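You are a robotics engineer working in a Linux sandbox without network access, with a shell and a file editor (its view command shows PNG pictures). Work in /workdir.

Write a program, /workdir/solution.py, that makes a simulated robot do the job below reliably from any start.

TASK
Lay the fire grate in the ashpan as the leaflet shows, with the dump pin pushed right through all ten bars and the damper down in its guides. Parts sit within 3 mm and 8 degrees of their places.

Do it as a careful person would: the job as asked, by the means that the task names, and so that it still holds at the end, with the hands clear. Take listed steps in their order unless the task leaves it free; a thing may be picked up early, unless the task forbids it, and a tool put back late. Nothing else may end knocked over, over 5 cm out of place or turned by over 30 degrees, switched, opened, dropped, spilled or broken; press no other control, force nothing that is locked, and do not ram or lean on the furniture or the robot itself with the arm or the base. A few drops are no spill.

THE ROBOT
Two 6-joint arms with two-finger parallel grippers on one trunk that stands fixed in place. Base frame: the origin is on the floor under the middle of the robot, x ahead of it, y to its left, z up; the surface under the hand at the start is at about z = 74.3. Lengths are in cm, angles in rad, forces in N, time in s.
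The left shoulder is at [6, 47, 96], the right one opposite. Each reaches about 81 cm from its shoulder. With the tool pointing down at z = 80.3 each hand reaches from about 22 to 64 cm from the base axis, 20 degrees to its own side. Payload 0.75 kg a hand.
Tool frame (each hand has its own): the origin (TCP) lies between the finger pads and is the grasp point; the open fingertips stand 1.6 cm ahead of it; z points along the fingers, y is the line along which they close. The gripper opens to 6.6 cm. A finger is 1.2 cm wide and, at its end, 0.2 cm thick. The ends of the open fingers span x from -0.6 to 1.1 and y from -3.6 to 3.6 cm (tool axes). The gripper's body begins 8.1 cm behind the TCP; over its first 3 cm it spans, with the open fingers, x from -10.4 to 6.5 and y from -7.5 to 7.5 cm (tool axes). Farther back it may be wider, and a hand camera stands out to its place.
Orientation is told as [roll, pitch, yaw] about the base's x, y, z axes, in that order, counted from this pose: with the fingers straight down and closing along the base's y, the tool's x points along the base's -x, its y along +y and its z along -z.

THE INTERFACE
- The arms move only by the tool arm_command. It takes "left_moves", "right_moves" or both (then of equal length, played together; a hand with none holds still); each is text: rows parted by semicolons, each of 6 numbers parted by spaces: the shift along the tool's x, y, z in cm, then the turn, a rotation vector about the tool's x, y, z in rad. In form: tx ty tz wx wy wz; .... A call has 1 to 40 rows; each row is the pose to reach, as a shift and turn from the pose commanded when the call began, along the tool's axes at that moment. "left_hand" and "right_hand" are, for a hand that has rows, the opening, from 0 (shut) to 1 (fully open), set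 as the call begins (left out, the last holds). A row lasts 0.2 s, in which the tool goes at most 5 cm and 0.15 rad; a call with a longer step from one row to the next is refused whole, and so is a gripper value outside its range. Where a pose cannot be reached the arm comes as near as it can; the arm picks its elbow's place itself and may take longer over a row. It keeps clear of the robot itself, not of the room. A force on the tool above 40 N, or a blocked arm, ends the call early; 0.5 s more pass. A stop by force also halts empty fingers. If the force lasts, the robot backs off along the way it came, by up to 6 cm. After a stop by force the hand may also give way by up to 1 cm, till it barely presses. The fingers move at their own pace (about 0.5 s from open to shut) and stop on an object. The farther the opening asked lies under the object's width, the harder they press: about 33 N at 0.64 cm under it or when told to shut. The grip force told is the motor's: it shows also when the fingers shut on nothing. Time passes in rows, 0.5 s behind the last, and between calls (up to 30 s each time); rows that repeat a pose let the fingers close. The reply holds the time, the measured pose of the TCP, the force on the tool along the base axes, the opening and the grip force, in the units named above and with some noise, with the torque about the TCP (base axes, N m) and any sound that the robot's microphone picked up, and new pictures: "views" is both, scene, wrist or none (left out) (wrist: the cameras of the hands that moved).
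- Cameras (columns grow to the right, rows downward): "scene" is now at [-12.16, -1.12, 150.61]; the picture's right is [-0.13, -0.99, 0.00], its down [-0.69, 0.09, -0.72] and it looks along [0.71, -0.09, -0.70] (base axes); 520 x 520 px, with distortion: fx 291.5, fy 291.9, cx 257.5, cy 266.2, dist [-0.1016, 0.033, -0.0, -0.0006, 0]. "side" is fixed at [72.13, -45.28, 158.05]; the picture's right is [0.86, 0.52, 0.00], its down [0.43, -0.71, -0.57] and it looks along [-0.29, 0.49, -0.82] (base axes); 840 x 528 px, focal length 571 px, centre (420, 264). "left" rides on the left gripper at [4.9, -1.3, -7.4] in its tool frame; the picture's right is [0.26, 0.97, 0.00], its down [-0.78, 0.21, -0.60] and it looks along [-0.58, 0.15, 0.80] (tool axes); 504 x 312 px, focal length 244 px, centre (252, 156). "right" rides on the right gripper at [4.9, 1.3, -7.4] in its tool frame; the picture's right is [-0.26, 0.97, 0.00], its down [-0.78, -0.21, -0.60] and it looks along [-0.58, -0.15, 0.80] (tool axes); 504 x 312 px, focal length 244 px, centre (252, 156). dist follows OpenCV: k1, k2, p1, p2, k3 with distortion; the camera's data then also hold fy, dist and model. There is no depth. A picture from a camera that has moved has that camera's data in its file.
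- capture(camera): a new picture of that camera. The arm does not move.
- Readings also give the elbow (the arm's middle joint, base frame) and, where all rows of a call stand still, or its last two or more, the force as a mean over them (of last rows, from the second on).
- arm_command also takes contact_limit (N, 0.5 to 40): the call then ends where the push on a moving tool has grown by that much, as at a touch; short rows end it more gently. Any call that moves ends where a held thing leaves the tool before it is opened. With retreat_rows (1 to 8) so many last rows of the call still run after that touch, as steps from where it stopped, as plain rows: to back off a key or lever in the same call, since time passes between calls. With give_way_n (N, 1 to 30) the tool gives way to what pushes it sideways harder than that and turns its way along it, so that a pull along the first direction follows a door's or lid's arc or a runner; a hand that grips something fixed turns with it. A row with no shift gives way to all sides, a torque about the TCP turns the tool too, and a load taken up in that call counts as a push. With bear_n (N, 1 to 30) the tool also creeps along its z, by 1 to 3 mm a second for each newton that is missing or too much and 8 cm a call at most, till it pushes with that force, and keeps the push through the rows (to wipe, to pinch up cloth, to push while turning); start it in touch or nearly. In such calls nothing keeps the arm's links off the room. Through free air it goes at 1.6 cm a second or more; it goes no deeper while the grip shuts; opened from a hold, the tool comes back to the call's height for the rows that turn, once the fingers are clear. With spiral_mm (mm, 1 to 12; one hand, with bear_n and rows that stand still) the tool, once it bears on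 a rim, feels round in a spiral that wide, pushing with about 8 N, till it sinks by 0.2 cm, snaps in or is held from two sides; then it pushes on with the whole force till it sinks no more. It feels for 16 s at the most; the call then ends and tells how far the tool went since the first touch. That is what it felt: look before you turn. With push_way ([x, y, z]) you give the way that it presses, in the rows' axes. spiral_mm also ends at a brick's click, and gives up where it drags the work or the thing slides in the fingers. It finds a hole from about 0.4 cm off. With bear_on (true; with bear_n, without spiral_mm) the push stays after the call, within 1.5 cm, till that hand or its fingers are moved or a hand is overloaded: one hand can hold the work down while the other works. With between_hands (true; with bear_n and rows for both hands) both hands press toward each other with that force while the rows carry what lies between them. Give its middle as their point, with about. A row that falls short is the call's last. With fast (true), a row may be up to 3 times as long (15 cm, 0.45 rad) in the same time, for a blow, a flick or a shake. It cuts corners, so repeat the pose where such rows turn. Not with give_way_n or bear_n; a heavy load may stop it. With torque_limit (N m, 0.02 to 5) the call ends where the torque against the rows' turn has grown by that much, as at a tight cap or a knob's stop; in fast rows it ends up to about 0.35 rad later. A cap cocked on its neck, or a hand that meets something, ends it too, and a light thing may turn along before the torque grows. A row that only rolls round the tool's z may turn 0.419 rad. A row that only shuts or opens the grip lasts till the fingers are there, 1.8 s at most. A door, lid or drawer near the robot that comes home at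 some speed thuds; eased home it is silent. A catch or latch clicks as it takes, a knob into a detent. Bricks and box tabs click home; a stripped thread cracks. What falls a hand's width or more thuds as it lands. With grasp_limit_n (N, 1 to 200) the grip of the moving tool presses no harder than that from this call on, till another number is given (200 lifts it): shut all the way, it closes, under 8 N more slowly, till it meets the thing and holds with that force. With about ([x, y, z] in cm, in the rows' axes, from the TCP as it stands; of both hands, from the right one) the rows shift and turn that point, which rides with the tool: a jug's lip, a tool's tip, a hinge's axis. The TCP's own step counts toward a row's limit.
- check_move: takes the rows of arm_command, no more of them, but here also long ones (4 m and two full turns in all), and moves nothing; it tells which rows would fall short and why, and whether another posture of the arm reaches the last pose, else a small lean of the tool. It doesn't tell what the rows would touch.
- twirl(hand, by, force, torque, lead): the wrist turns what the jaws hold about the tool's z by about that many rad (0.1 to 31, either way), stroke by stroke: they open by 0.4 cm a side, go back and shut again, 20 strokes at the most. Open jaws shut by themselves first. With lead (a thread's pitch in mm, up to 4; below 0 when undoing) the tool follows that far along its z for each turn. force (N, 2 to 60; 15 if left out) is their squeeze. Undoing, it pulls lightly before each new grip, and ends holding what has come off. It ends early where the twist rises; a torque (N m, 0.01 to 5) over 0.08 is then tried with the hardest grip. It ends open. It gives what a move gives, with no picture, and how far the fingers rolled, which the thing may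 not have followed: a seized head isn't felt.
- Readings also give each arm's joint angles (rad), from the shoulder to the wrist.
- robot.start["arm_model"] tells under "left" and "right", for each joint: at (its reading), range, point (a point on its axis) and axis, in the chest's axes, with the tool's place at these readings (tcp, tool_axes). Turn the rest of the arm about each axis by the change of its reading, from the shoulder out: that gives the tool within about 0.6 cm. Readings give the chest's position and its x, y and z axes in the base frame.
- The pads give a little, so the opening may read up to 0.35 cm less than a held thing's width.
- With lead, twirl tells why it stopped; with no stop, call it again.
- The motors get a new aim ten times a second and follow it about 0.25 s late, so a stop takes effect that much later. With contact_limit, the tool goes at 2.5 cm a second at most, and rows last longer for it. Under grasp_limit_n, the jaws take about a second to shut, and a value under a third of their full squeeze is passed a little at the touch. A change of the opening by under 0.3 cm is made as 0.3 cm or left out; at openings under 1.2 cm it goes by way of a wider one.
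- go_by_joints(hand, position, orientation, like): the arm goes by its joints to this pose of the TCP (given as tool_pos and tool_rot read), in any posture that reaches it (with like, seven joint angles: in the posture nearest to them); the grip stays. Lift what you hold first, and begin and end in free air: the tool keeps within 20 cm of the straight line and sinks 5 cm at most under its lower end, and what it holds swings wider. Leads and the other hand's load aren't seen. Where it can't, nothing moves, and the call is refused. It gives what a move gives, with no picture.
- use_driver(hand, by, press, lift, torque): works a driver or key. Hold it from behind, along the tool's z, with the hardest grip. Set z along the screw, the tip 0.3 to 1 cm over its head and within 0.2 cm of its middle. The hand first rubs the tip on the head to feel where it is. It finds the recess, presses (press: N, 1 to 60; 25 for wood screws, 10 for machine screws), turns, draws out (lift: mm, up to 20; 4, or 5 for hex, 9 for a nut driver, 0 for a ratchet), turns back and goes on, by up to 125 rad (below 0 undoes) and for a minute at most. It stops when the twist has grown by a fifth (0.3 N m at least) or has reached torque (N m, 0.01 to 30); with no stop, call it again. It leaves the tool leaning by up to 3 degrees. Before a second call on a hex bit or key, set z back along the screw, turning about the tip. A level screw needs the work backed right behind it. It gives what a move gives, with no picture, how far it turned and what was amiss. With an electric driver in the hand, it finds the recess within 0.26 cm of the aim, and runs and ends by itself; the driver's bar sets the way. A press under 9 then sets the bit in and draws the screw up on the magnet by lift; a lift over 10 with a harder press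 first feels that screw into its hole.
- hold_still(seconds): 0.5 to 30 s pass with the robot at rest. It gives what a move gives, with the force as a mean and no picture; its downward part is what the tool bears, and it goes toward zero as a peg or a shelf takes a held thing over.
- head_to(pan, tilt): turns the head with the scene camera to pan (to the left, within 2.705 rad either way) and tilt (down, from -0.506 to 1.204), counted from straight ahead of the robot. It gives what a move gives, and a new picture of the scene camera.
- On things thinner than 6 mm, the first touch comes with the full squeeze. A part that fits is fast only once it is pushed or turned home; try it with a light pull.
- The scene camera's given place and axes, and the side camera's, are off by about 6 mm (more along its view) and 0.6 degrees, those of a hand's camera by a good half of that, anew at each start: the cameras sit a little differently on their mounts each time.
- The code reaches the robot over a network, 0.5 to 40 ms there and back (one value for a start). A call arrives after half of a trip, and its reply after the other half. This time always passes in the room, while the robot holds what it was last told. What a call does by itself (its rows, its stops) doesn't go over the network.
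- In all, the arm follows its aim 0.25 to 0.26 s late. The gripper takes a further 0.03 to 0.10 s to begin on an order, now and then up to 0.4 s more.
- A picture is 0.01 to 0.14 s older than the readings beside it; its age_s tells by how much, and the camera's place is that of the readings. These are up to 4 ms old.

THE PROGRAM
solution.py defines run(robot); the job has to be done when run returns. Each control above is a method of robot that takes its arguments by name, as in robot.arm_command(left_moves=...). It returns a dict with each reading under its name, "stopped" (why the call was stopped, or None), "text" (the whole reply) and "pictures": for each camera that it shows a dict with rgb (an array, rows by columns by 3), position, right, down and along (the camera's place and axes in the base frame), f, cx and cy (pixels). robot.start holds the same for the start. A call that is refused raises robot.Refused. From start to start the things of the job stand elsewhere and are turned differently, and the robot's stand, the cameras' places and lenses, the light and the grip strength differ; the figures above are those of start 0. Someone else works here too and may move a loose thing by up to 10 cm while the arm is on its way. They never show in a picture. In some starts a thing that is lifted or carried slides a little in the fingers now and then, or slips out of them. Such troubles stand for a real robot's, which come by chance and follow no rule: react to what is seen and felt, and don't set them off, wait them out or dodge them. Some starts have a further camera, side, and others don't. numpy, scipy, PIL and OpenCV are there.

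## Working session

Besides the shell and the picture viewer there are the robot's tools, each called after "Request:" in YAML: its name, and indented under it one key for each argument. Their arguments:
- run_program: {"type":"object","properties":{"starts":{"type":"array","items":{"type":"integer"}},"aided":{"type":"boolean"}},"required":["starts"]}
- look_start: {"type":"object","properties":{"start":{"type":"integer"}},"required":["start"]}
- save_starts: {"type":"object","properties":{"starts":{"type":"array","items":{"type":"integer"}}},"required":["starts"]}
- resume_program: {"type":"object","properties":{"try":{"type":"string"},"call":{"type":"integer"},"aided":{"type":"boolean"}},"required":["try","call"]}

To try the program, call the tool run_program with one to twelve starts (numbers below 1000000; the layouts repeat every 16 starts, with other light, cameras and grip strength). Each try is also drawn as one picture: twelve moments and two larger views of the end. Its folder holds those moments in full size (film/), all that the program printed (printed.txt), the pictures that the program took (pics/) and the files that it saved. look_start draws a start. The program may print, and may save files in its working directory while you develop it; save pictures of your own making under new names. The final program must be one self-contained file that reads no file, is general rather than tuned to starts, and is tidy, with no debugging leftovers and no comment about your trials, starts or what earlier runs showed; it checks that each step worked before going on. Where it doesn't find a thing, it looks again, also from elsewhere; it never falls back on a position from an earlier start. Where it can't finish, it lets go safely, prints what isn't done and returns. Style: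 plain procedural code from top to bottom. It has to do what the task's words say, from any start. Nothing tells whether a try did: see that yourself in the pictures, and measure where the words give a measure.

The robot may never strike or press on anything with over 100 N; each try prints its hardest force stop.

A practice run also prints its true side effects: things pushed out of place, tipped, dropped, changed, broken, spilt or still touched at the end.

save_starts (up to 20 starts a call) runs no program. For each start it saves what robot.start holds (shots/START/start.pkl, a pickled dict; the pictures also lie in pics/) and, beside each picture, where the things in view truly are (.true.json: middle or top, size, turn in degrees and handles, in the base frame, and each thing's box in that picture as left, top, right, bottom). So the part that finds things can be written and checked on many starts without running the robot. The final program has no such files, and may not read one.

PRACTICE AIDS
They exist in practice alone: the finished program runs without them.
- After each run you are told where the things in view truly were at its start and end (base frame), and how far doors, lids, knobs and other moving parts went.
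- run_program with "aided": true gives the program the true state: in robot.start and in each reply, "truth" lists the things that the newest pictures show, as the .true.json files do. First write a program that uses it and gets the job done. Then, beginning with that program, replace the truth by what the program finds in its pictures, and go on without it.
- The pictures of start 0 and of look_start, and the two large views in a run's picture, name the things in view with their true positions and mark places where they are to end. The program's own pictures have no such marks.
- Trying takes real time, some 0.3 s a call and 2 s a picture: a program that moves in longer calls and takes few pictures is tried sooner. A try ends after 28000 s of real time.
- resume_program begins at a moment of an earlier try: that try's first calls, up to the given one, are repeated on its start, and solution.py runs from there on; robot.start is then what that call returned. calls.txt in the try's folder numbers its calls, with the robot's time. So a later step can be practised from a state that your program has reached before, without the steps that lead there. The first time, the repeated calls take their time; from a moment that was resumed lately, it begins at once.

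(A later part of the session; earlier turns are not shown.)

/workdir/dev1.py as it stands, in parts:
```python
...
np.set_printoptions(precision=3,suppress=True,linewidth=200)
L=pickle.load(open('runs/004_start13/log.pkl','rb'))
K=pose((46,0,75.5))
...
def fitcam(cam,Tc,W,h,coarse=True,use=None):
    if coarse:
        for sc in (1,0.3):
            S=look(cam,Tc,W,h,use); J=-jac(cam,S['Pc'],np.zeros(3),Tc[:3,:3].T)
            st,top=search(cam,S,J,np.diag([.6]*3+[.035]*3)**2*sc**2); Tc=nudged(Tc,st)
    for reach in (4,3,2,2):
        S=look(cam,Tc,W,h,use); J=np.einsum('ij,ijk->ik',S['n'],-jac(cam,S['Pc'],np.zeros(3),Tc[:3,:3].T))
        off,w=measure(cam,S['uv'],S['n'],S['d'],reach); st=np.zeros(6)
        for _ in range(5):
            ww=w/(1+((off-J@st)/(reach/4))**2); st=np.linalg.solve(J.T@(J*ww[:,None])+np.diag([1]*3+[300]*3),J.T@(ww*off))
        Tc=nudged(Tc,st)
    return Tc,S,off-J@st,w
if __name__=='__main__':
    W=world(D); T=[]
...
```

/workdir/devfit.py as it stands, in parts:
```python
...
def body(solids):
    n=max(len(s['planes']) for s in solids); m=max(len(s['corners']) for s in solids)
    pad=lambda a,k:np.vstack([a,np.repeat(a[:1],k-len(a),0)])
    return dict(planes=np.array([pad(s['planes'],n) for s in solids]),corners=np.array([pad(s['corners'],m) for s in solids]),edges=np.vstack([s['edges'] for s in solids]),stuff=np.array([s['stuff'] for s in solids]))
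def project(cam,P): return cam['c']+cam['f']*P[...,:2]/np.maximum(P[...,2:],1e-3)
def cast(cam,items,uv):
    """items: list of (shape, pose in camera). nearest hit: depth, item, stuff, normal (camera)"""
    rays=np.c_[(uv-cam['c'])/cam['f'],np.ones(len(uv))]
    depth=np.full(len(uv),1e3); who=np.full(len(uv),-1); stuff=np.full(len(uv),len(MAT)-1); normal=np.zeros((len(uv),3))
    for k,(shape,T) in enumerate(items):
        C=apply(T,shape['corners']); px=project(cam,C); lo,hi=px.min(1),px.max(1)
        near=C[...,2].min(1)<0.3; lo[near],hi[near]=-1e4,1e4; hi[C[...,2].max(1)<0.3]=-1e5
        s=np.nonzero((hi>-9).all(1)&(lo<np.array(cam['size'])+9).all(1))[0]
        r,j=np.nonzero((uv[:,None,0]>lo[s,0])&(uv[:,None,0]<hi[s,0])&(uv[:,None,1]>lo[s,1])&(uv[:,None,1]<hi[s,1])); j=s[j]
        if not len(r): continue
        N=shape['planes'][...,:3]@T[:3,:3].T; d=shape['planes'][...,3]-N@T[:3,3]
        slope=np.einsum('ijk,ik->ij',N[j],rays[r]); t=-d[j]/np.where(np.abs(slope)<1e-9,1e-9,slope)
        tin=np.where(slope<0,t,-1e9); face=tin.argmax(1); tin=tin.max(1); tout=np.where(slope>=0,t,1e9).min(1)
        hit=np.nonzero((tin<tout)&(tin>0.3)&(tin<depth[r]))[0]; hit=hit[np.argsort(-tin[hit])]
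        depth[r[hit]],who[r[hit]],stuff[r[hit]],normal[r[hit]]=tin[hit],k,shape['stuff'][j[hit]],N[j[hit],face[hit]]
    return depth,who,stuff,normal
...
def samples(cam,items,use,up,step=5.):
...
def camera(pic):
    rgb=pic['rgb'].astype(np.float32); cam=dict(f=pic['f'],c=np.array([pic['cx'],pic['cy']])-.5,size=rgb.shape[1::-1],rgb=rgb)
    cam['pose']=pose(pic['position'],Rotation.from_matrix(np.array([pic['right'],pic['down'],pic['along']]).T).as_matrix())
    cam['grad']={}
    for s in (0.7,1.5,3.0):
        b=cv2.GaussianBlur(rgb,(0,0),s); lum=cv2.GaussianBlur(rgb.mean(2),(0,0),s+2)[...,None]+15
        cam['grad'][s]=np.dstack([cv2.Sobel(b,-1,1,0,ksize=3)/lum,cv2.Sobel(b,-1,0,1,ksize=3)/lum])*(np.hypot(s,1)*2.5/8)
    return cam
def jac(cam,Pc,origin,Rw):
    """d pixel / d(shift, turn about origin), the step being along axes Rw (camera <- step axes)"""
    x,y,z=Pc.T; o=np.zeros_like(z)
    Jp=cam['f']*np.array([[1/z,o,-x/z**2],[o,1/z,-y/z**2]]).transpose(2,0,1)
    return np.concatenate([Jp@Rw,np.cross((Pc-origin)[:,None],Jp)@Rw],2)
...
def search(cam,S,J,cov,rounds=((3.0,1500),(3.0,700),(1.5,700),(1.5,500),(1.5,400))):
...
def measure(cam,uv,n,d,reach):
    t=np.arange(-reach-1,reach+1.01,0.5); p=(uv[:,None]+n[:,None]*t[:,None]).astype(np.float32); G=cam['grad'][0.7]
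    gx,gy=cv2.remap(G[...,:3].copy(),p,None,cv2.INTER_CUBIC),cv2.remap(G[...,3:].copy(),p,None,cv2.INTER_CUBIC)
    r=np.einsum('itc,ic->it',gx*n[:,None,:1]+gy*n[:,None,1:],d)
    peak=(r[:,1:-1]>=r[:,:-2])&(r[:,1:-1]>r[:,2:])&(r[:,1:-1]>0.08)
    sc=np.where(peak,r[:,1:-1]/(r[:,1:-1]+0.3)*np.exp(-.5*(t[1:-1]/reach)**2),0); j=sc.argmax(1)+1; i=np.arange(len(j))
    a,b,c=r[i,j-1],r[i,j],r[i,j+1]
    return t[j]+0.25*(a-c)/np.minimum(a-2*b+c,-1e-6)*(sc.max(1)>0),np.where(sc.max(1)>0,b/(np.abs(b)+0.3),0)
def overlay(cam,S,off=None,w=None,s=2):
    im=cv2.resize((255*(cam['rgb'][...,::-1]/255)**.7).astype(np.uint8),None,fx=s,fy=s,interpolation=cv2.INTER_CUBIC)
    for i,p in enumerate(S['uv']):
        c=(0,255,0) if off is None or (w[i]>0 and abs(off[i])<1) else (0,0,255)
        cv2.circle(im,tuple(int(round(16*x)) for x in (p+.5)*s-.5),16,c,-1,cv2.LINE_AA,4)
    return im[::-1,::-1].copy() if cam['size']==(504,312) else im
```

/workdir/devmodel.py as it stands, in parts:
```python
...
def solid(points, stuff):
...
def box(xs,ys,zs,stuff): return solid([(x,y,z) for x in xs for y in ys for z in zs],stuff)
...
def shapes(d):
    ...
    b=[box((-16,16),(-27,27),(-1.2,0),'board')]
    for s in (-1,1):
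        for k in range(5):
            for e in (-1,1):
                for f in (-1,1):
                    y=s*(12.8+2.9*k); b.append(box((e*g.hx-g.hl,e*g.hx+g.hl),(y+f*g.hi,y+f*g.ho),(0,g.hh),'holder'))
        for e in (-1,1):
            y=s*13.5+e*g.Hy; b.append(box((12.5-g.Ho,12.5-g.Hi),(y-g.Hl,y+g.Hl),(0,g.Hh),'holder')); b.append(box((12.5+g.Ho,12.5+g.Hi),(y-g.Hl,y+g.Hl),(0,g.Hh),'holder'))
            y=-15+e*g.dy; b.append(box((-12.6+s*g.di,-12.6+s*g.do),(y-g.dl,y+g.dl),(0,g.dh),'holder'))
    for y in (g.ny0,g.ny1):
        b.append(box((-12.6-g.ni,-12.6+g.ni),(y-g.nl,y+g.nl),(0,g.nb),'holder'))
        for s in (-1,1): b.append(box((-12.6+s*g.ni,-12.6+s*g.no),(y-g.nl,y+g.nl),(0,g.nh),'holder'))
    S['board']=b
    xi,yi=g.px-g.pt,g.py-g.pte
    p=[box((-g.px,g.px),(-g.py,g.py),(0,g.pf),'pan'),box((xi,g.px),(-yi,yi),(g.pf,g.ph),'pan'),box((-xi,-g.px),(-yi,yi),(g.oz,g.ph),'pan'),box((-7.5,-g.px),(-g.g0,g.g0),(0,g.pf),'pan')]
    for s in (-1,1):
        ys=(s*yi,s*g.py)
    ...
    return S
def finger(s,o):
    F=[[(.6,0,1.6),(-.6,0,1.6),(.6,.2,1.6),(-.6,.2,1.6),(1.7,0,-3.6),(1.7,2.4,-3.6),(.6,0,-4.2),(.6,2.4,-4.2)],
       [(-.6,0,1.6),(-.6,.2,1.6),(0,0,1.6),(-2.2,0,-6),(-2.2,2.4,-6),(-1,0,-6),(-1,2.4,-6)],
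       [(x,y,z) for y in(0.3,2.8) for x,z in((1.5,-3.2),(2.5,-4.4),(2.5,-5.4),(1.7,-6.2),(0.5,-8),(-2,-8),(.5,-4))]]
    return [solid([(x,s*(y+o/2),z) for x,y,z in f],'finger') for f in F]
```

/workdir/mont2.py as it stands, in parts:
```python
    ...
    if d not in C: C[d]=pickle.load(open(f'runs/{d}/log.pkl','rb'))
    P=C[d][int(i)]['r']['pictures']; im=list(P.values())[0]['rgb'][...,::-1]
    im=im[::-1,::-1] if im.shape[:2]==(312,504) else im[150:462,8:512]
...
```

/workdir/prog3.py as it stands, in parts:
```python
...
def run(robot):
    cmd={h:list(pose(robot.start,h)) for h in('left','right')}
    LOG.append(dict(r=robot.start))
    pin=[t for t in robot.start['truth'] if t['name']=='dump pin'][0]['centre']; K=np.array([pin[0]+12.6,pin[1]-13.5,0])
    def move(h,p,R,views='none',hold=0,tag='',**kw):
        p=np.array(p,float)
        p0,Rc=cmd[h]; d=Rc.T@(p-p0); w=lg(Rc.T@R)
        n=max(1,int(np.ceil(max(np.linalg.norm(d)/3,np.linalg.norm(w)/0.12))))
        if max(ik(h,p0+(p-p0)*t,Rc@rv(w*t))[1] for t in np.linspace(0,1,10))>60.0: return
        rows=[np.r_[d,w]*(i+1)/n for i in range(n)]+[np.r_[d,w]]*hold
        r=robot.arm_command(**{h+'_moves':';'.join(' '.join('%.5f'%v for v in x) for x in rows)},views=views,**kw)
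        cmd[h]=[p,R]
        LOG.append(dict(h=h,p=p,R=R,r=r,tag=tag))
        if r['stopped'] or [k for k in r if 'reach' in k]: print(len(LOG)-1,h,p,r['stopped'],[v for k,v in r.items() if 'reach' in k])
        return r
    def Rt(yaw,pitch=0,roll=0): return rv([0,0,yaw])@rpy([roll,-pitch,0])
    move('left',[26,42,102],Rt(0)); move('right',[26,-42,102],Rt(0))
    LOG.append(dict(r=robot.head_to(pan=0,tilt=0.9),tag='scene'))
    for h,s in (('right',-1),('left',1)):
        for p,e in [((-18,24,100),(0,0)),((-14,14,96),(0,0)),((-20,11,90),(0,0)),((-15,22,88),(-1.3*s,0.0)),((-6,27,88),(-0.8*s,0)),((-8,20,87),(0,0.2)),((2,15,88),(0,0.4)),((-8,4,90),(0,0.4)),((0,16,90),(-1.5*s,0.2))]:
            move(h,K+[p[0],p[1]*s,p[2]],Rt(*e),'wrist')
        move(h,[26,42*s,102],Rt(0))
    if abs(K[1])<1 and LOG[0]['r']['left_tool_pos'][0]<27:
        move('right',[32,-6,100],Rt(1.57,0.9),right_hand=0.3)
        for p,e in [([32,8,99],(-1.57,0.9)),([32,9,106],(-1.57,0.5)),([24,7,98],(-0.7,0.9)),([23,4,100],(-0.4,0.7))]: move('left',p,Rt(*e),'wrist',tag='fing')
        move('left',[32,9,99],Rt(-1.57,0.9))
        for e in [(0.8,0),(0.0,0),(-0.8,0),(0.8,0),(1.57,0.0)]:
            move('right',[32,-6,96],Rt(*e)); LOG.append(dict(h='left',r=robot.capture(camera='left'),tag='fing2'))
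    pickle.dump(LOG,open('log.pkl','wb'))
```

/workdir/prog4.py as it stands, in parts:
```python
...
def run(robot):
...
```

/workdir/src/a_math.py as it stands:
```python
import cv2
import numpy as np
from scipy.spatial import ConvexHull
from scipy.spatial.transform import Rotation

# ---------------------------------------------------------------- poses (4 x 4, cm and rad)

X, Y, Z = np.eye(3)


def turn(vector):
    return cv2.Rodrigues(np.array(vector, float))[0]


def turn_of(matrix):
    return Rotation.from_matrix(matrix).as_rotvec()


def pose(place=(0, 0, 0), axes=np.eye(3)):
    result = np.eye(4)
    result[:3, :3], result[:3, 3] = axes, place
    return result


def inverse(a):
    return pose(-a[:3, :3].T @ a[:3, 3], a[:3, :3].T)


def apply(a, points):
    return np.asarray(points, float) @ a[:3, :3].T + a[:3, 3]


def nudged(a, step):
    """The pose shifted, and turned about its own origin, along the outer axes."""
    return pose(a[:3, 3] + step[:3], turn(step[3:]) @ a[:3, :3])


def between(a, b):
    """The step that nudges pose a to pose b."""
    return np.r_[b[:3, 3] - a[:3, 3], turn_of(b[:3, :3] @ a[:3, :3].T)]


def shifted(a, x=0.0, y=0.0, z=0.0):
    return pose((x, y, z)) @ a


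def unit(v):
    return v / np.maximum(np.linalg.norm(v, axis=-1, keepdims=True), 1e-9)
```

View /workdir/tmp/a.png

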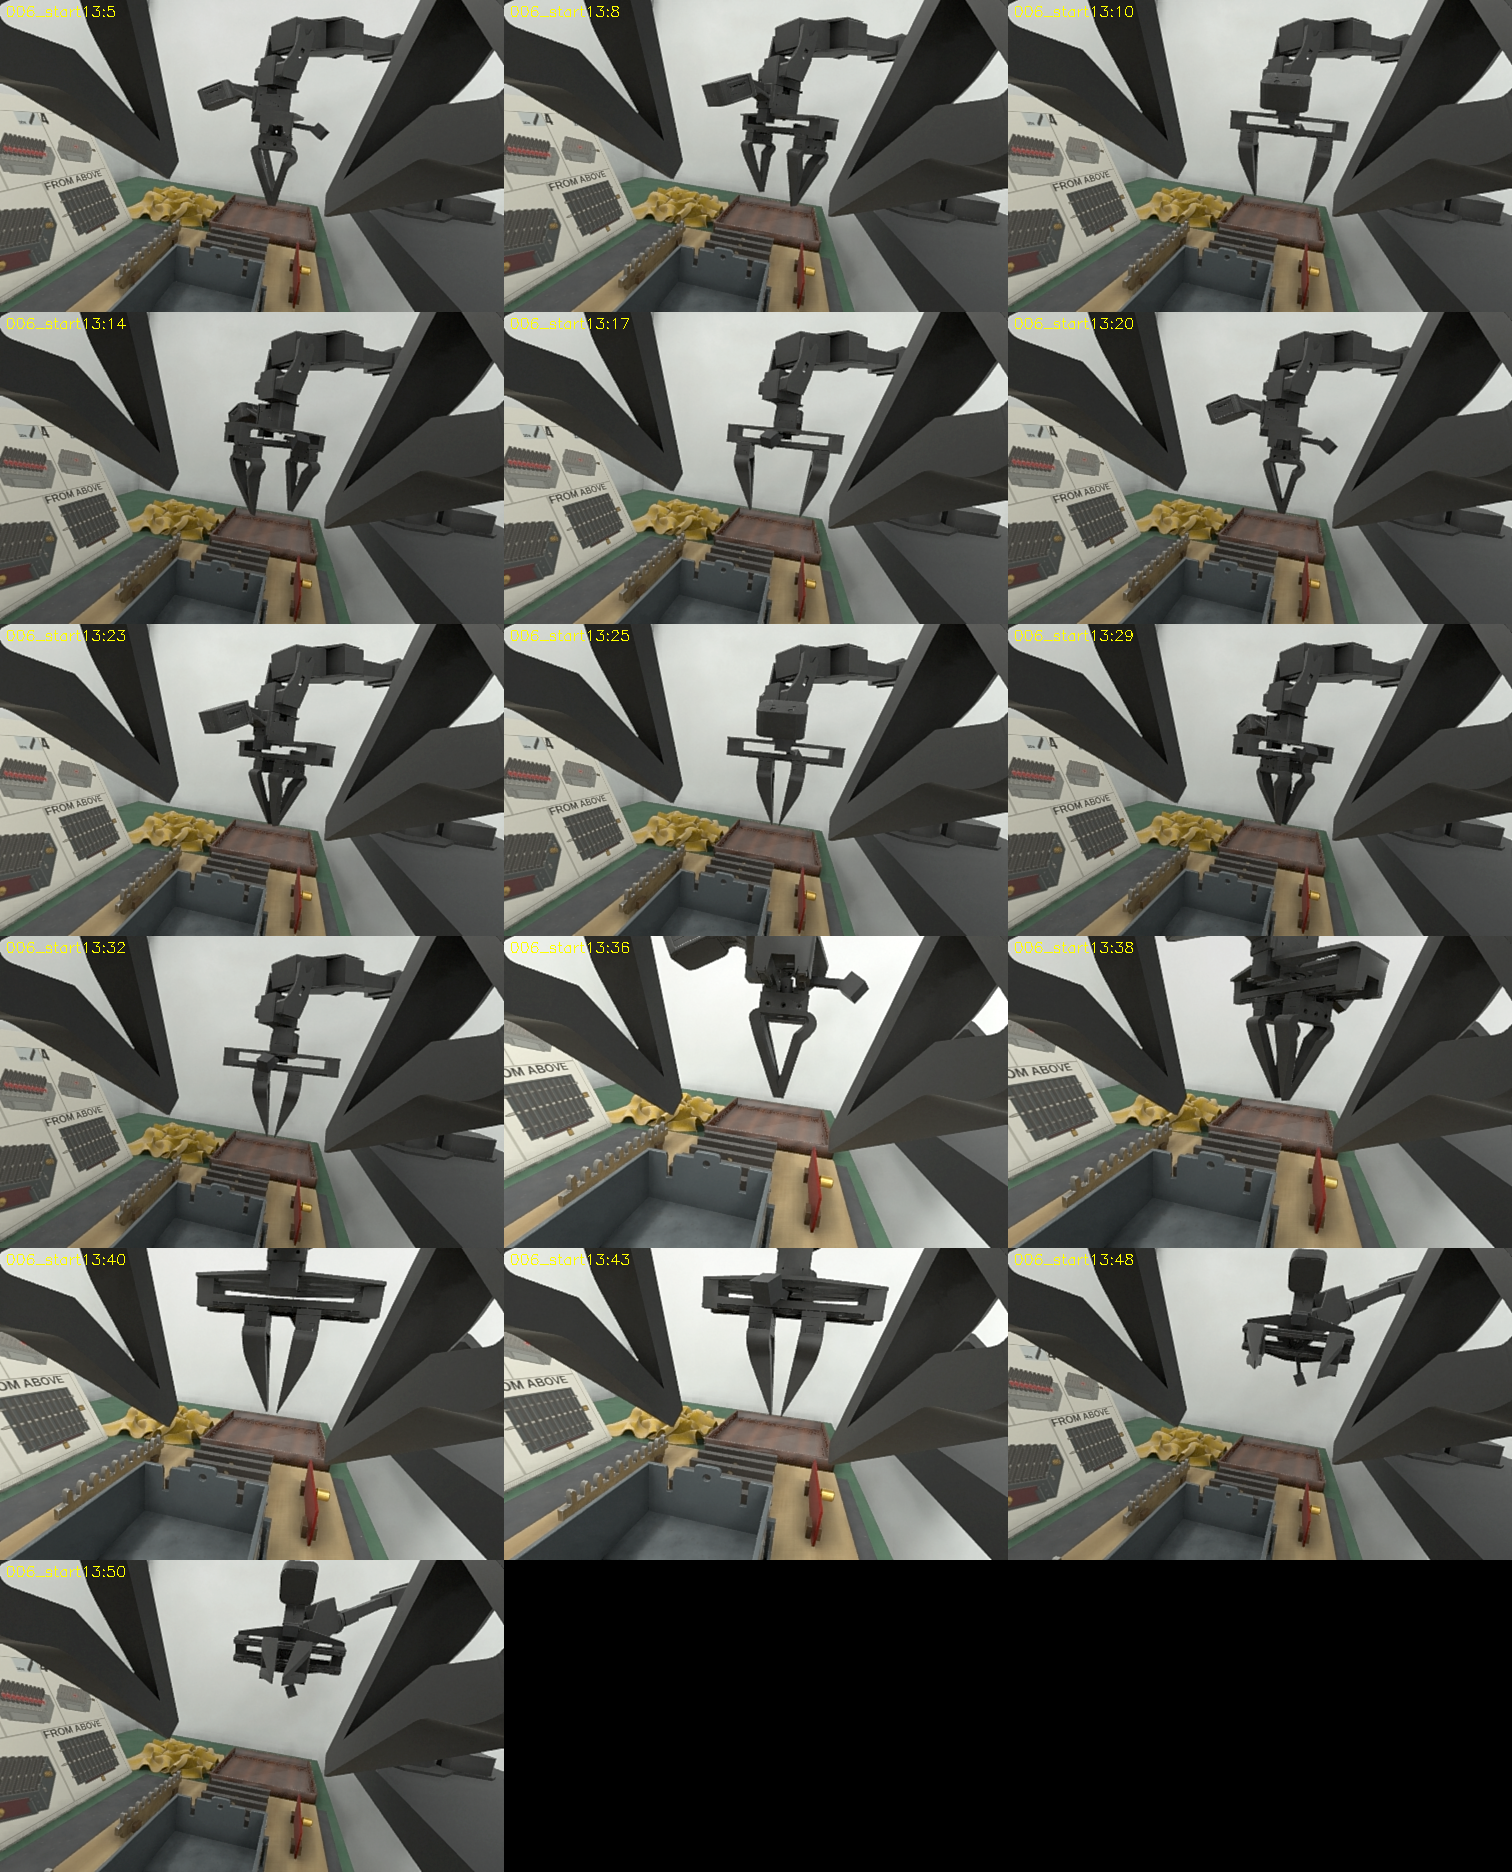

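```bash
cd /workdir && cat > dev2.py <<'E'
from devfit import *
import pickle,kin
L=pickle.load(open('runs/006_start13/log.pkl','rb'))
def rect(i,plane,off=0.,S=28,zr=(-22,3),ur=(-12,9)):
    cam=camera(L[i]['r']['pictures']['left']); j=i-1
    while L[j].get('tag')=='cap': j-=1
    p,R=kin.pose(L[j]['r'],'right'); T=inverse(cam['pose'])@pose(p,R)
    u,z=np.meshgrid(np.arange(ur[0],ur[1],1/S),np.arange(zr[0],zr[1],1/S))
    P=np.stack([u,u*0+off,z],-1) if plane=='x' else np.stack([u*0+off,u,z],-1)
    uv=project(cam,apply(T,P)).astype(np.float32)
    im=cv2.remap((255*(cam['rgb'][...,::-1]/255)**.55).astype(np.uint8),uv,None,cv2.INTER_CUBIC)
    for k in range(ur[0],ur[1]):
        x=int((k-ur[0])*S); 
        for m in range(zr[0],zr[1]): cv2.circle(im,(x,int((m-zr[0])*S)),1,(0,255,255) if k and m else (0,0,255),-1)
        if k%2==0: cv2.putText(im,str(k),(x-5,12),0,0.4,(255,0,0))
    for m in range(zr[0],zr[1],2): cv2.putText(im,str(m),(0,int((m-zr[0])*S)+4),0,0.4,(255,0,0))
    return im
a=np.hstack([rect(20,'x'),rect(25,'y',ur=(-10,11))])
b=np.hstack([rect(36,'x',1.0,56,(-9,3),(-4,3)),rect(40,'y',-1,56,(-9,3),(-3,4)),rect(43,'y',1,56,(-9,3),(-3,4))])
cv2.imwrite('tmp/a.png',np.vstack([a,b]))
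E
python3 dev2.py
```

```text
(no output)
```

View /workdir/tmp/a.png

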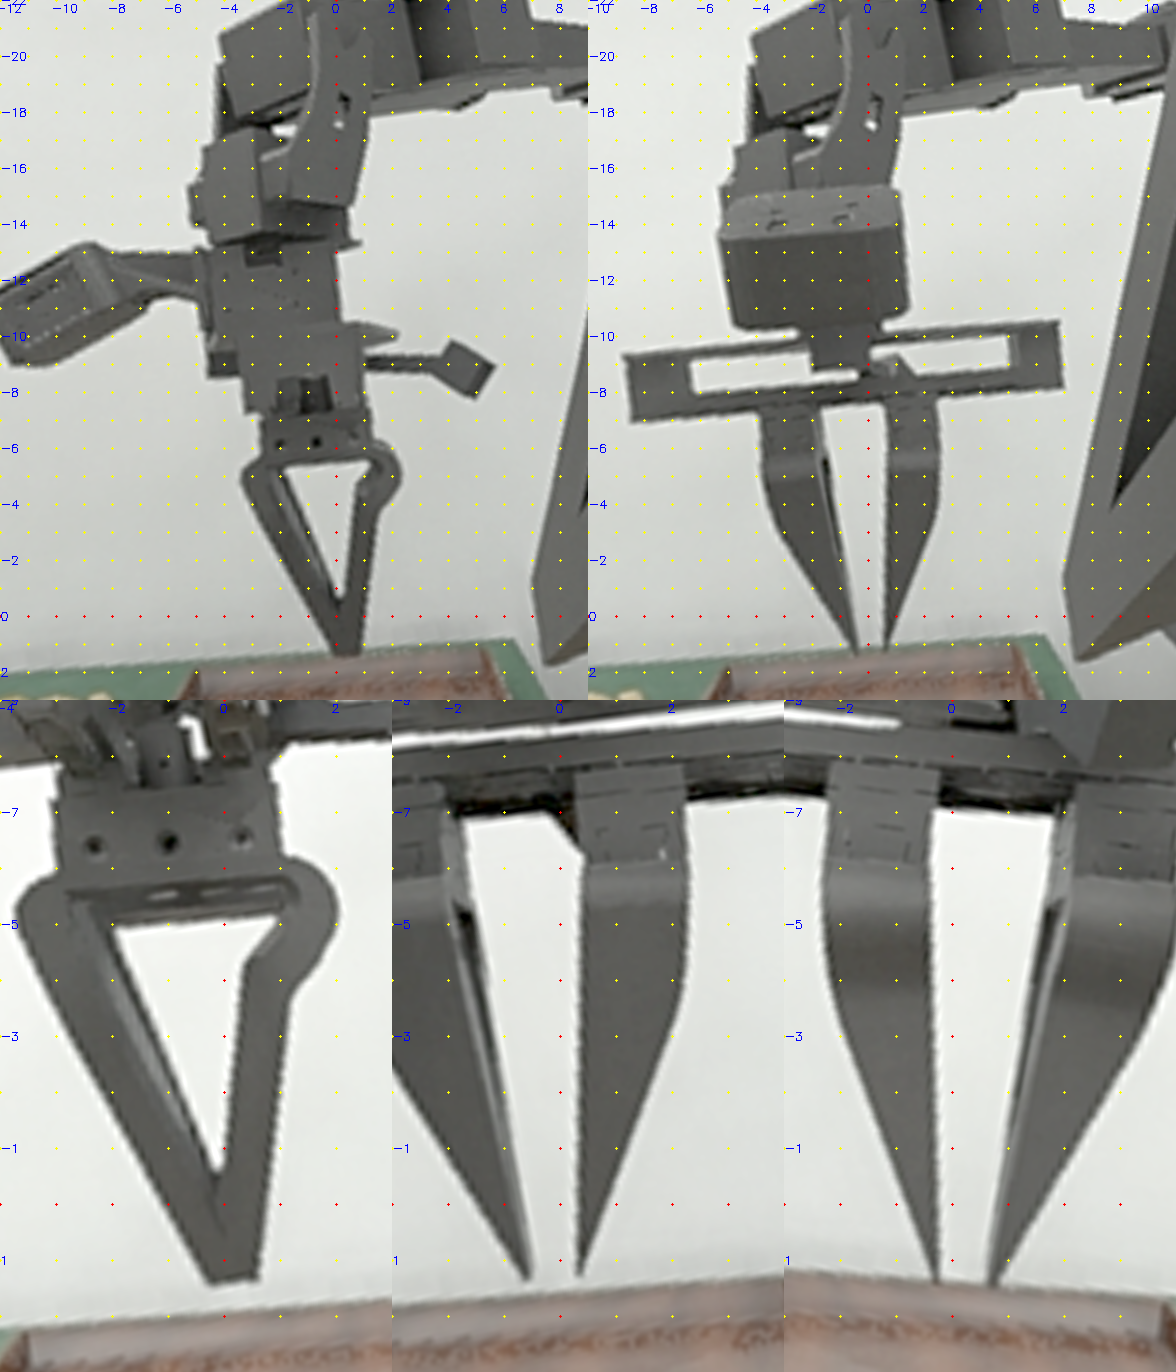

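```bash
cd /workdir && python3 - <<'E'
s=open('devmodel.py').read()
s=s[:s.index('def finger')]
s=s.replace("b.append(box((-12.6+s*g.di,-12.6+s*g.do)","b.append(box((g.dx+s*g.di,g.dx+s*g.do)").replace("dy=3.5,","dx=-11.55,dy=3.0,")
s+='''
FD=dict(tx=0.45,tb=-0.45,tt=0.1,si=0.09,so=0.48,sn=0.2,sf=0.37,wn=0.75,wf=0.85,z1=-3.4,bx=2.5,bz=-5.0,yo=2.7)
def finger(s,o,d=FD):
    g=type('g',(),d)
    yi=lambda z:g.si*(1.6-z); yo=lambda z:min(g.tt+g.so*(1.6-z),g.yo)
    xn=lambda z:g.tx+g.sn*(1.6-z); xf=lambda z:g.tb-g.sf*(1.6-z); zk=1.6-(g.yo-g.tt)/g.so
    F=[[(x,y,z) for z in(1.6,g.z1) for x in(xn(z),xn(z)-g.wn) for y in(yi(z),yo(z))],
       [(x,y,z) for z in(1.6,zk,-5.3) for x in(xf(z),xf(z)+g.wf) for y in(yi(z),yo(z))],
       [(x,y,z) for x,z in((xn(g.z1),g.z1),(xn(g.z1)-g.wn,g.z1),(g.bx-.15,g.bz+.6),(g.bx,g.bz),(g.bx-.6,g.bz-1),(1.2,-5.5)) for y in(yi(z),yo(z))],
       [(x,y,z) for x in(-2.2,1.9) for z in(-5.4,-8) for y in(yi(z),g.yo)]]
    return [solid([(x,s*(y+o/2),z) for x,y,z in f],'finger') for f in F]
'''
open('devmodel.py','w').write(s)
E
cat > dev3.py <<'E'
# fit the finger shape and the mounts to silhouettes
from devfit import *
import pickle,kin,sys
np.set_printoptions(precision=3,suppress=True,linewidth=200)
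V=[]
def add(run,ids):
    L=pickle.load(open(f'runs/{run}/log.pkl','rb'))
    for i in ids:
        h=L[i]['h']; r=L[i]['r']; cam=camera(r['pictures'][h]); M=inverse(pose(*kin.pose(r,h)))@cam['pose']
        V.append(dict(key=(run,h),cam=cam,M0=M,o=r[h+'_opening'],i=i))
add('004_start13',list(range(77,85))+list(range(87,95)))
for s in (0,1,2,3,4,6,7,8,9,11,14,29): add(f'005_start{s}',[5,7,15,17])
keys=sorted({v['key'] for v in V}); M={k:[v for v in V if v['key']==k][0]['M0'] for k in keys}; M0=dict(M)
for k in keys: print(k,M[k][:3,3],M[k][:3,2],[v for v in V if v['key']==k][0]['cam']['f'],[round(v['o'],2) for v in V if v['key']==k])
d=dict(FD); names=[n for n in d if n not in('tb',)]
def fsamples(v,B):
    cam=v['cam']; T=inverse(M[v['key']]); E=B['edges']; A,Bb=apply(T,E[:,0]),apply(T,E[:,1])
    dots=np.einsum('ijk,ik->ij',E[:,2:]@T[:3,:3].T,A); e=np.nonzero((dots.prod(1)<0)&(np.minimum(A[:,2],Bb[:,2])>0.5))[0]
    t=np.tile(np.linspace(.02,.98,25),len(e)); e=np.repeat(e,25); P=E[e,0]+(E[e,1]-E[e,0])*t[:,None]; Pc=apply(T,P); uv=project(cam,Pc)
    n=unit(project(cam,Bb[e])-project(cam,A[e]))@[[0,1],[-1,0.]]
    dep,who,_,_=cast(cam,[(B,T)],np.vstack([uv-n*1.5,uv+n*1.5])); who=who.reshape(2,-1)
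    ok=(who[0]!=who[1])&((uv>3)&(uv<np.array(cam['size'])-4)).all(1)&(np.linalg.norm(project(cam,Bb[e])-project(cam,A[e]),axis=1)>5)
    n=n*np.where(who[0]>=0,1,-1)[:,None]
    return dict(e=e[ok],t=t[ok],P=P[ok],Pc=Pc[ok],uv=uv[ok],n=n[ok],d=np.ones((ok.sum(),3))/3**.5)
def fb(o,d): return body(finger(1,o,d)+finger(-1,o,d))
for it,reach in enumerate((20,20,14,10,8,6,4,3,3)):
    N=len(names)+6*len(keys); H=np.zeros((N,N)); g=np.zeros(N); C={}; good=[]
    for v in V:
        o=round(v['o'],2)
        if o not in C:
            B=fb(o,d); C[o]=B,[fb(o,{**d,n:d[n]+1e-5})['edges'] for n in names]
        B,dE=C[o]; S=fsamples(v,B); cam=v['cam']; R=M[v['key']][:3,:3]
        off,w=measure(cam,S['uv'],S['n'],S['d'],reach); v['S'],v['off'],v['w']=S,off,w; good.append(np.mean((w>0)&(abs(off)<1)))
        Jc=np.einsum('ij,ijk->ik',S['n'],jac(cam,S['Pc'],np.zeros(3),R.T)); J=np.zeros((len(off),N))
        for j,E in enumerate(dE):
            if len(E)==len(B['edges']) and it>1: J[:,j]=np.einsum('ik,ik->i',Jc[:,:3],(E[S['e'],0]+(E[S['e'],1]-E[S['e'],0])*S['t'][:,None]-S['P'])/1e-5)
        k=len(names)+6*keys.index(v['key']); J[:,k:k+6]=-Jc
        ww=w/(1+(off/(reach/3))**2)*0.05*np.where(S['P'][:,2]<-3.2,0.1,1); H+=J.T@(J*ww[:,None]); g+=J.T@(ww*off)
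    for j,n in enumerate(names): p=1/(0.02 if n in('si','so','sn','sf') else 0.1)**2; H[j,j]+=p; g[j]+=p*(FD[n]-d[n])
    for j,k in enumerate(keys):
        p=1/np.array([.35]*3+[.006]*3)**2; i=len(names)+6*j+np.arange(6); H[i,i]+=p; g[i]+=p*between(M[k],M0[k])
    st=np.linalg.solve(H,g)
    for j,n in enumerate(names): d[n]+=st[j]
    for j,k in enumerate(keys): M[k]=nudged(M[k],st[len(names)+6*j:][:6])
    print(it,np.mean(good))
print({n:round(float(x),3) for n,x in d.items()})
for k in keys: print(k,between(M0[k],M[k]))
T=[overlay(V[i]['cam'],V[i]['S'],V[i]['off'],V[i]['w'],1.5) for i in (0,4,7,12,17,39)]
cv2.imwrite('tmp/a.png',np.vstack([np.hstack(T[i:i+2]) for i in range(0,len(T),2)]))
E
python3 dev3.py
```

```text
('004_start13', 'left') [ 4.858 -1.249 -7.34 ] [-0.577  0.154  0.802] 243.9 [6.6, 5.28, 4.0, 3.0, 2.0, 1.28, 0.6, 0.0]
('004_start13', 'right') [ 4.802  1.355 -7.461] [-0.577 -0.153  0.802] 243.9 [6.6, 5.28, 4.0, 3.0, 2.0, 1.28, 0.6, 0.0]
('005_start0', 'left') [ 4.818 -1.31  -7.36 ] [-0.576  0.152  0.803] 243.9 [6.6, 6.6]
('005_start0', 'right') [ 4.81   1.26  -7.481] [-0.577 -0.153  0.802] 243.9 [6.6, 6.6]
('005_start1', 'left') [ 4.829 -1.291 -7.348] [-0.576  0.152  0.803] 243.9 [6.6, 6.6]
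('005_start1', 'right') [ 4.793  1.26  -7.48 ] [-0.576 -0.153  0.803] 243.9 [6.6, 6.6]
('005_start11', 'left') [ 4.811 -1.314 -7.357] [-0.576  0.151  0.803] 243.9 [6.6, 6.6]
('005_start11', 'right') [ 4.808  1.25  -7.491] [-0.576 -0.153  0.803] 243.9 [6.6, 6.6]
('005_start14', 'left') [ 4.876 -1.345 -7.35 ] [-0.578  0.154  0.802] 243.9 [6.59, 6.59]
('005_start14', 'right') [ 4.875  1.235 -7.483] [-0.577 -0.152  0.802] 243.9 [6.59, 6.59]
('005_start2', 'left') [ 4.798 -1.272 -7.346] [-0.578  0.152  0.802] 243.9 [6.61, 6.61]
('005_start2', 'right') [ 4.802  1.285 -7.468] [-0.578 -0.154  0.801] 243.9 [6.61, 6.61]
('005_start29', 'left') [ 4.884 -1.299 -7.357] [-0.575  0.154  0.804] 243.9 [6.6, 6.6]
('005_start29', 'right') [ 4.926  1.305 -7.48 ] [-0.576 -0.153  0.803] 243.9 [6.6, 6.6]
('005_start3', 'left') [ 4.908 -1.272 -7.331] [-0.577  0.154  0.802] 243.9 [6.61, 6.61]
('005_start3', 'right') [ 4.94   1.292 -7.487] [-0.577 -0.152  0.802] 243.9 [6.61, 6.61]
('005_start4', 'left') [ 4.908 -1.297 -7.35 ] [-0.578  0.153  0.802] 243.9 [6.6, 6.6]
('005_start4', 'right') [ 4.853  1.353 -7.501] [-0.578 -0.153  0.801] 243.9 [6.6, 6.6]
('005_start6', 'left') [ 4.88  -1.337 -7.343] [-0.577  0.154  0.802] 243.9 [6.6, 6.6]
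('005_start6', 'right') [ 4.912  1.225 -7.502] [-0.577 -0.152  0.803] 243.9 [6.6, 6.6]
('005_start7', 'left') [ 4.841 -1.318 -7.358] [-0.577  0.154  0.802] 243.9 [6.6, 6.6]
('005_start7', 'right') [ 4.84   1.232 -7.476] [-0.578 -0.153  0.802] 243.9 [6.6, 6.6]
('005_start8', 'left') [ 4.875 -1.312 -7.306] [-0.576  0.151  0.803] 243.9 [6.6, 6.6]
('005_start8', 'right') [ 4.847  1.225 -7.443] [-0.577 -0.152  0.803] 243.9 [6.6, 6.6]
('005_start9', 'left') [ 4.823 -1.246 -7.373] [-0.576  0.152  0.803] 243.9 [6.6, 6.6]
('005_start9', 'right') [ 4.855  1.375 -7.488] [-0.576 -0.153  0.803] 243.9 [6.6, 6.6]
0 0.07611871767565238
1 0.2295231750064401
2 0.3166692988699402
3 0.4603335340013419
4 0.5241456110793343
5 0.5771560814805494
6 0.6061854626149487
7 0.6286807275122135
8 0.6288686425723946
{'tx': 0.553, 'tb': -0.45, 'tt': 0.167, 'si': 0.107, 'so': 0.445, 'sn': 0.2, 'sf': 0.369, 'wn': 0.998, 'wf': 0.77, 'z1': -3.483, 'bx': 2.498, 'bz': -5.054, 'yo': 2.607}
('004_start13', 'left') [ 0.115 -0.294 -0.06  -0.001 -0.001  0.004]
('004_start13', 'right') [-0.342 -0.21  -0.123  0.003  0.001 -0.001]
('005_start0', 'left') [-0.189 -0.149  0.471  0.001 -0.     0.001]
('005_start0', 'right') [-0.014  0.328 -0.501 -0.002 -0.002  0.002]
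('005_start1', 'left') [-0.322 -0.139 -0.105  0.    -0.001 -0.001]
('005_start1', 'right') [ 0.143  0.051  0.096  0.002  0.001 -0.002]
('005_start11', 'left') [-0.232 -0.075  0.184 -0.002 -0.001  0.003]
('005_start11', 'right') [-0.061 -0.028  0.242  0.001  0.    -0.   ]
('005_start14', 'left') [-0.46   0.274  0.453 -0.002 -0.     0.   ]
('005_start14', 'right') [-0.557 -0.009  0.257  0.    -0.002  0.001]
('005_start2', 'left') [-0.318  0.245  0.291 -0.002 -0.     0.   ]
('005_start2', 'right') [ 0.     0.425 -0.309  0.    -0.    -0.001]
('005_start29', 'left') [-0.126 -0.206 -0.261  0.001 -0.001 -0.   ]
('005_start29', 'right') [-0.273 -0.038 -0.516  0.002 -0.002 -0.001]
('005_start3', 'left') [-0.137 -0.317 -0.314 -0.002 -0.001  0.002]
('005_start3', 'right') [-0.306  0.297 -0.272 -0.    -0.001 -0.001]
('005_start4', 'left') [-0.376 -0.251 -0.241  0.001 -0.002 -0.001]
('005_start4', 'right') [-0.107 -0.437 -0.253  0.003  0.     0.001]
('005_start6', 'left') [-0.053  0.189 -0.39   0.001 -0.001 -0.002]
('005_start6', 'right') [-0.603 -0.074  0.223 -0.001 -0.001  0.001]
('005_start7', 'left') [-0.32  -0.014  0.295  0.001 -0.001 -0.002]
('005_start7', 'right') [-0.334  0.035  0.093 -0.001 -0.001  0.001]
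('005_start8', 'left') [-0.532  0.109 -0.171 -0.001 -0.001  0.001]
('005_start8', 'right') [-0.172 -0.021 -0.626  0.002 -0.001 -0.002]
('005_start9', 'left') [-0.24   0.197 -0.25  -0.002 -0.001 -0.   ]
('005_start9', 'right') [-0.158 -0.157  0.234  0.002  0.001 -0.001]
```

View /workdir/tmp/a.png

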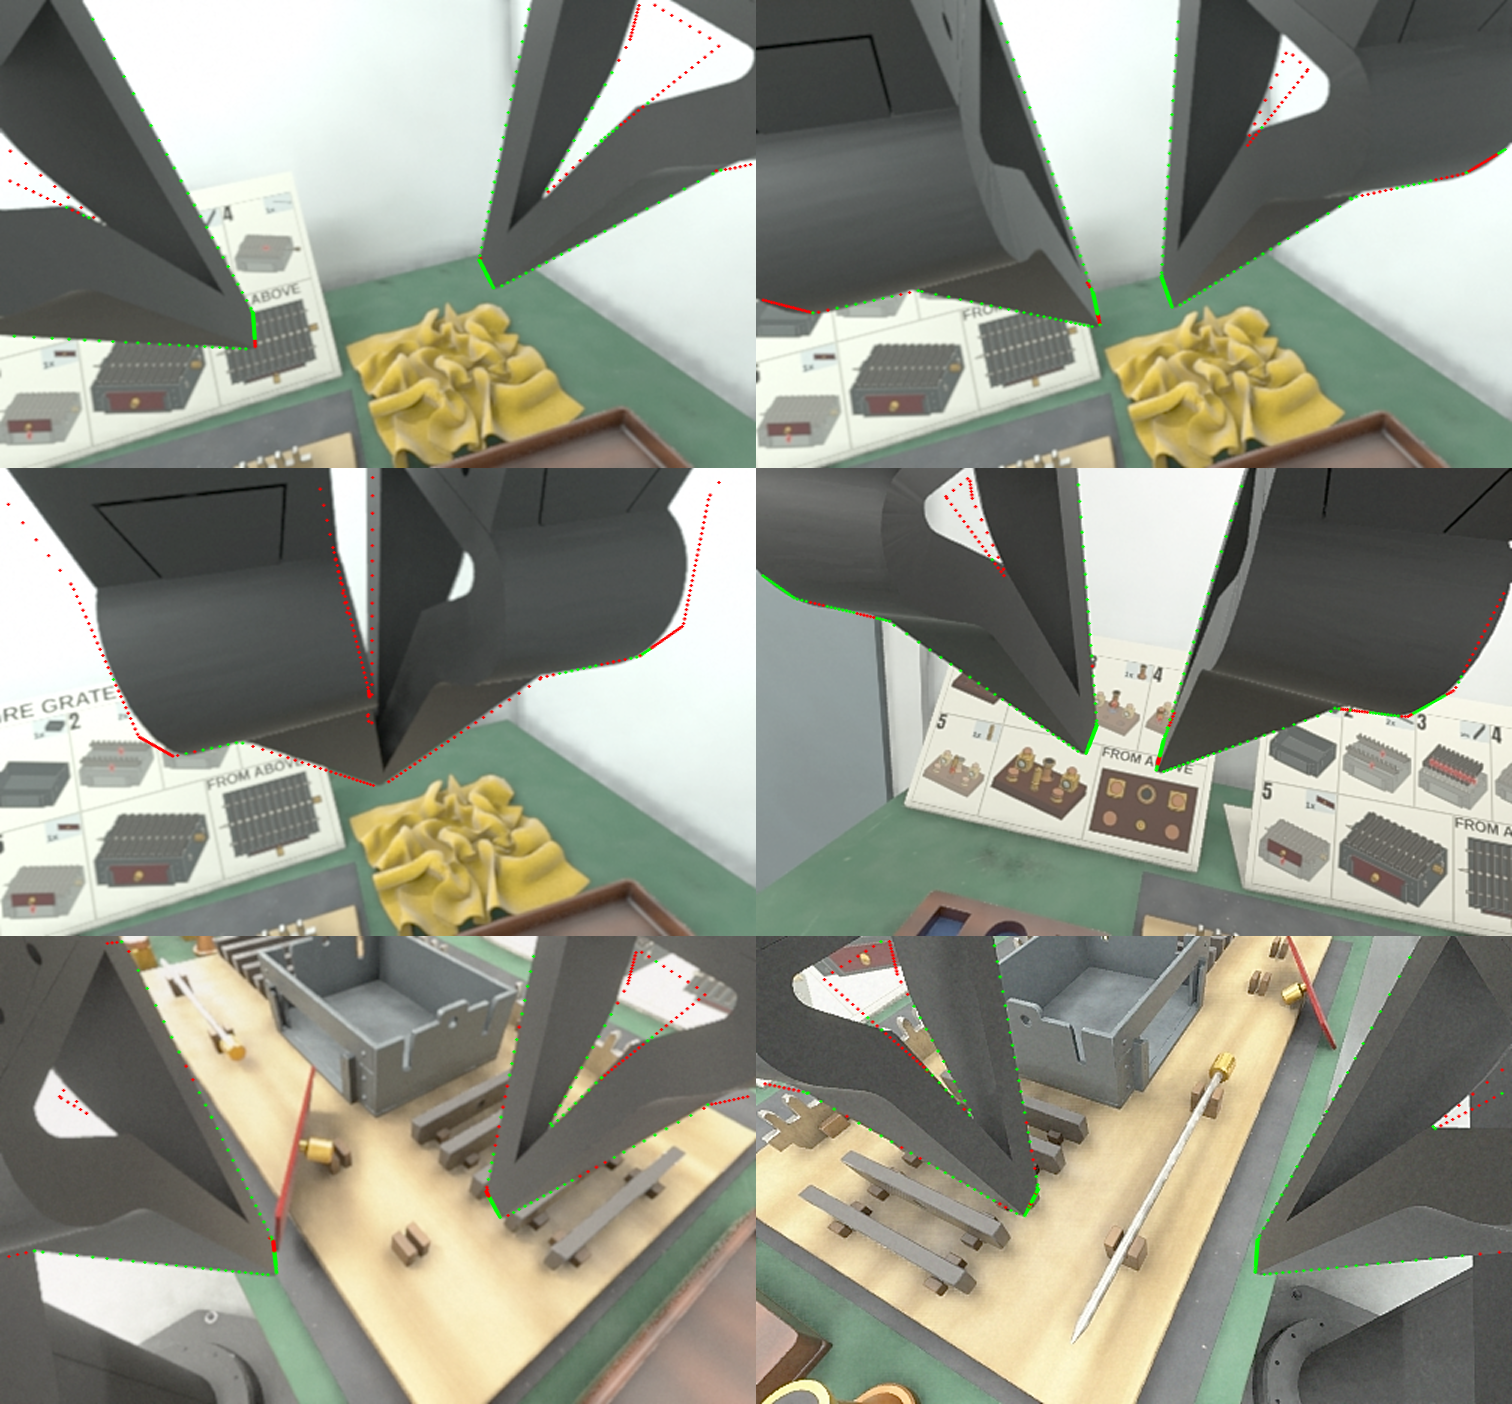

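```bash
cd /workdir && python3 - <<'E'
s=open('devmodel.py').read()
s=s[:s.index('FD=dict')]
s+='''
def finger(s,o):
    wedge=[(x,y,1.6-d) for d in(0,5.47,6.9) for x in(0.78+0.2*d,-0.22-0.369*d) for y in(0.107*d,min(0.167+0.445*d,2.6))]
    root=[(x,y,z) for x,z in((1.8,-3.48),(2.58,-4.45),(2.73,-5.05),(2.1,-6.05),(2.1,-8),(-2,-8),(-2.75,-5.3)) for y in(0.107*(1.6-z),min(2.6,.167+.445*(1.6-z)))]
    return [solid([(x,s*(y+o/2),z) for x,y,z in f],'finger') for f in (wedge,root)]
'''
open('devmodel.py','w').write(s)
E
cat > dev4.py <<'E'
# camera poses for all views, then bundle adjustment of the kit
from devfit import *
import pickle,kin,sys,time
np.set_printoptions(precision=3,suppress=True,linewidth=200)
def world(d,pan=np.eye(4),damper=True,B=None):
    B=B or {k:body(v) for k,v in shapes(d).items()}
    it=[(B['board'],np.eye(4)),(B['pan'],pan),(B['damper'],pose((d['dx'],-15,0 if damper else -50))),(B['pin'],pose((-12.6,2.6,1.7)))]
    it+=[(B['bearer'],pose((12.5,s*13.5,0))) for s in(-1,1)]+[(B['bar'],pose((0,s*(12.8+2.9*k),0))) for s in(-1,1) for k in range(5)]
    it.append((MATB,np.eye(4)))
    return it
KIND=['board','pan','damper','pin','bearer','bearer']+['bar']*10
MATB=body([box((-17.5,22),(-28,28),(-1.5,-1.21),'mat')])
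FBS={}
def fbody(o):
    o=round(o,1)
    if o not in FBS: FBS[o]=body(finger(1,o)+finger(-1,o))
    return FBS[o]
def look(v,W,Tc=None,use=None,step=5.):
    cam=v['cam']; Ti=inverse(v['T'] if Tc is None else Tc); items=[(b,Ti@T) for b,T in W]+[(fbody(v['o']),inverse(v['M']))]
    S=samples(cam,items,use or range(len(W)-1),Ti[:3,2],step)
    S['Pc']=np.einsum('ijk,ik->ij',np.array([T[:3,:3] for b,T in items])[S['k']],S['P'])+np.array([T[:3,3] for b,T in items])[S['k']]
    return S
def fitcam(v,W,coarse=True,use=None):
    cam=v['cam']; Tc=v['T']
    if coarse:
        for sc in (1,0.3):
            S=look(v,W,Tc,use); J=-jac(cam,S['Pc'],np.zeros(3),Tc[:3,:3].T)
            st,top=search(cam,S,J,np.diag([.6]*3+[.035]*3)**2*sc**2); Tc=nudged(Tc,st)
    for reach in (4,3,2,2):
        S=look(v,W,Tc,use); J=np.einsum('ij,ijk->ik',S['n'],-jac(cam,S['Pc'],np.zeros(3),Tc[:3,:3].T))
        off,w=measure(cam,S['uv'],S['n'],S['d'],reach); st=np.zeros(6)
        for _ in range(5):
            ww=w/(1+((off-J@st)/(reach/4))**2); H=J.T@(J*ww[:,None])+np.diag([1]*3+[300]*3); st=np.linalg.solve(H,J.T@(ww*off))
        Tc=nudged(Tc,st)
    v['T']=Tc; v['good']=np.mean((w>0)&(abs(off-J@st)<1)); v['n']=len(w); v['H']=H
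def mountfit(views):
    M=views[0]['M']; M0=M
    for reach in (20,20,12,6,3,3):
        H=np.diag(1/np.array([.35]*3+[.006]*3)**2); g=H@between(M,M0)
        for v in views:
            cam=v['cam']; T=inverse(M); B=fbody(v['o']); E=B['edges']; A,Bb=apply(T,E[:,0]),apply(T,E[:,1])
            dots=np.einsum('ijk,ik->ij',E[:,2:]@T[:3,:3].T,A); e=np.nonzero((dots.prod(1)<0)&(np.maximum(E[:,0,2],E[:,1,2])>1))[0]
            t=np.tile(np.linspace(.02,.98,25),len(e)); e=np.repeat(e,25); P=E[e,0]+(E[e,1]-E[e,0])*t[:,None]; Pc=apply(T,P); uv=project(cam,Pc)
            n=unit(project(cam,Bb[e])-project(cam,A[e]))@[[0,1],[-1,0.]]
            who=cast(cam,[(B,T)],np.vstack([uv-n*1.5,uv+n*1.5]))[1].reshape(2,-1)
            ok=(who[0]!=who[1])&((uv>3)&(uv<np.array(cam['size'])-4)).all(1)&(P[:,2]>-3); n=(n*np.where(who[0]>=0,1,-1)[:,None])[ok]
            off,w=measure(cam,uv[ok],n,np.ones((len(n),3))/3**.5,reach); J=-np.einsum('ij,ijk->ik',n,jac(cam,Pc[ok],np.zeros(3),M[:3,:3].T))
            ww=w/(1+(off/(reach/3))**2)*.05; H=H+J.T@(J*ww[:,None]); g=g+J.T@(ww*off)
        M=nudged(M,np.linalg.solve(H,g))
    return M
BOARD={0:(46,0),1:(46,0),2:(46,-5),3:(51,-5),4:(56,5),5:(46,0),6:(46,-5),7:(46,5),8:(46,-5),9:(46,0),10:(46,-5),11:(51,-5),12:(46,5),13:(46,0),14:(46,0),15:(46,5)}
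def load(run,ids=None):
    L=pickle.load(open(f'runs/{run}/log.pkl','rb')); s=int(run.split('start')[1])%16; K=pose((*BOARD[s],75.5)); V=[]
    for i,e in enumerate(L):
        h=e.get('h'); r=e['r']
        if h not in('left','right') or h not in r.get('pictures',{}) or h+'_tool_pos' not in r or (ids is not None and i not in ids): continue
        pic=r['pictures'][h]; Tt=pose(*kin.pose(r,h)); cam=camera(pic)
        V.append(dict(run=run,i=i,h=h,cam=cam,o=r[h+'_opening'],M=inverse(Tt)@cam['pose'],T=inverse(K)@cam['pose'],K=K,Tt=Tt,damper=s in(8,10,13,14),cmd=pose(e['p'],e['R']),tag=e.get('tag')))
    for h in('left','right'):
        U=[v for v in V if v['h']==h]
        if U:
            M=mountfit([v for v in U if v['o']>6][:12:2])
            for v in U: v['M']=M
    return V
if __name__=='__main__':
    d=dict(D); V=load('003_start13')+load('004_start13',range(2,76))+load('005_start29')+load('005_start0')+load('005_start7')
    W={True:world(d),False:world(d,damper=False)}
    for v in V:
        v['moved']=v['run']=='004_start13' and v['i']>14
        fitcam(v,W[v['damper']],use=[0]+list(range(2,16)) if v['moved'] else None)
        v['cam']['grad']={0.7:v['cam']['grad'][0.7]}
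    print([(v['run'][2],v['i'],round(v['good'],2),v['n']) for v in V])
    for v in V: v['cam']['rgb']=v['cam']['rgb'].astype(np.uint8); v['cam']['grad'][0.7]=v['cam']['grad'][0.7].astype(np.float16)
    pickle.dump(V,open('tmp/views.pkl','wb'))
E
time python3 dev4.py | sed 's/np.float64//g'
```

```text
real	0m37.315s
user	0m4.719s
sys	0m16.912s
```

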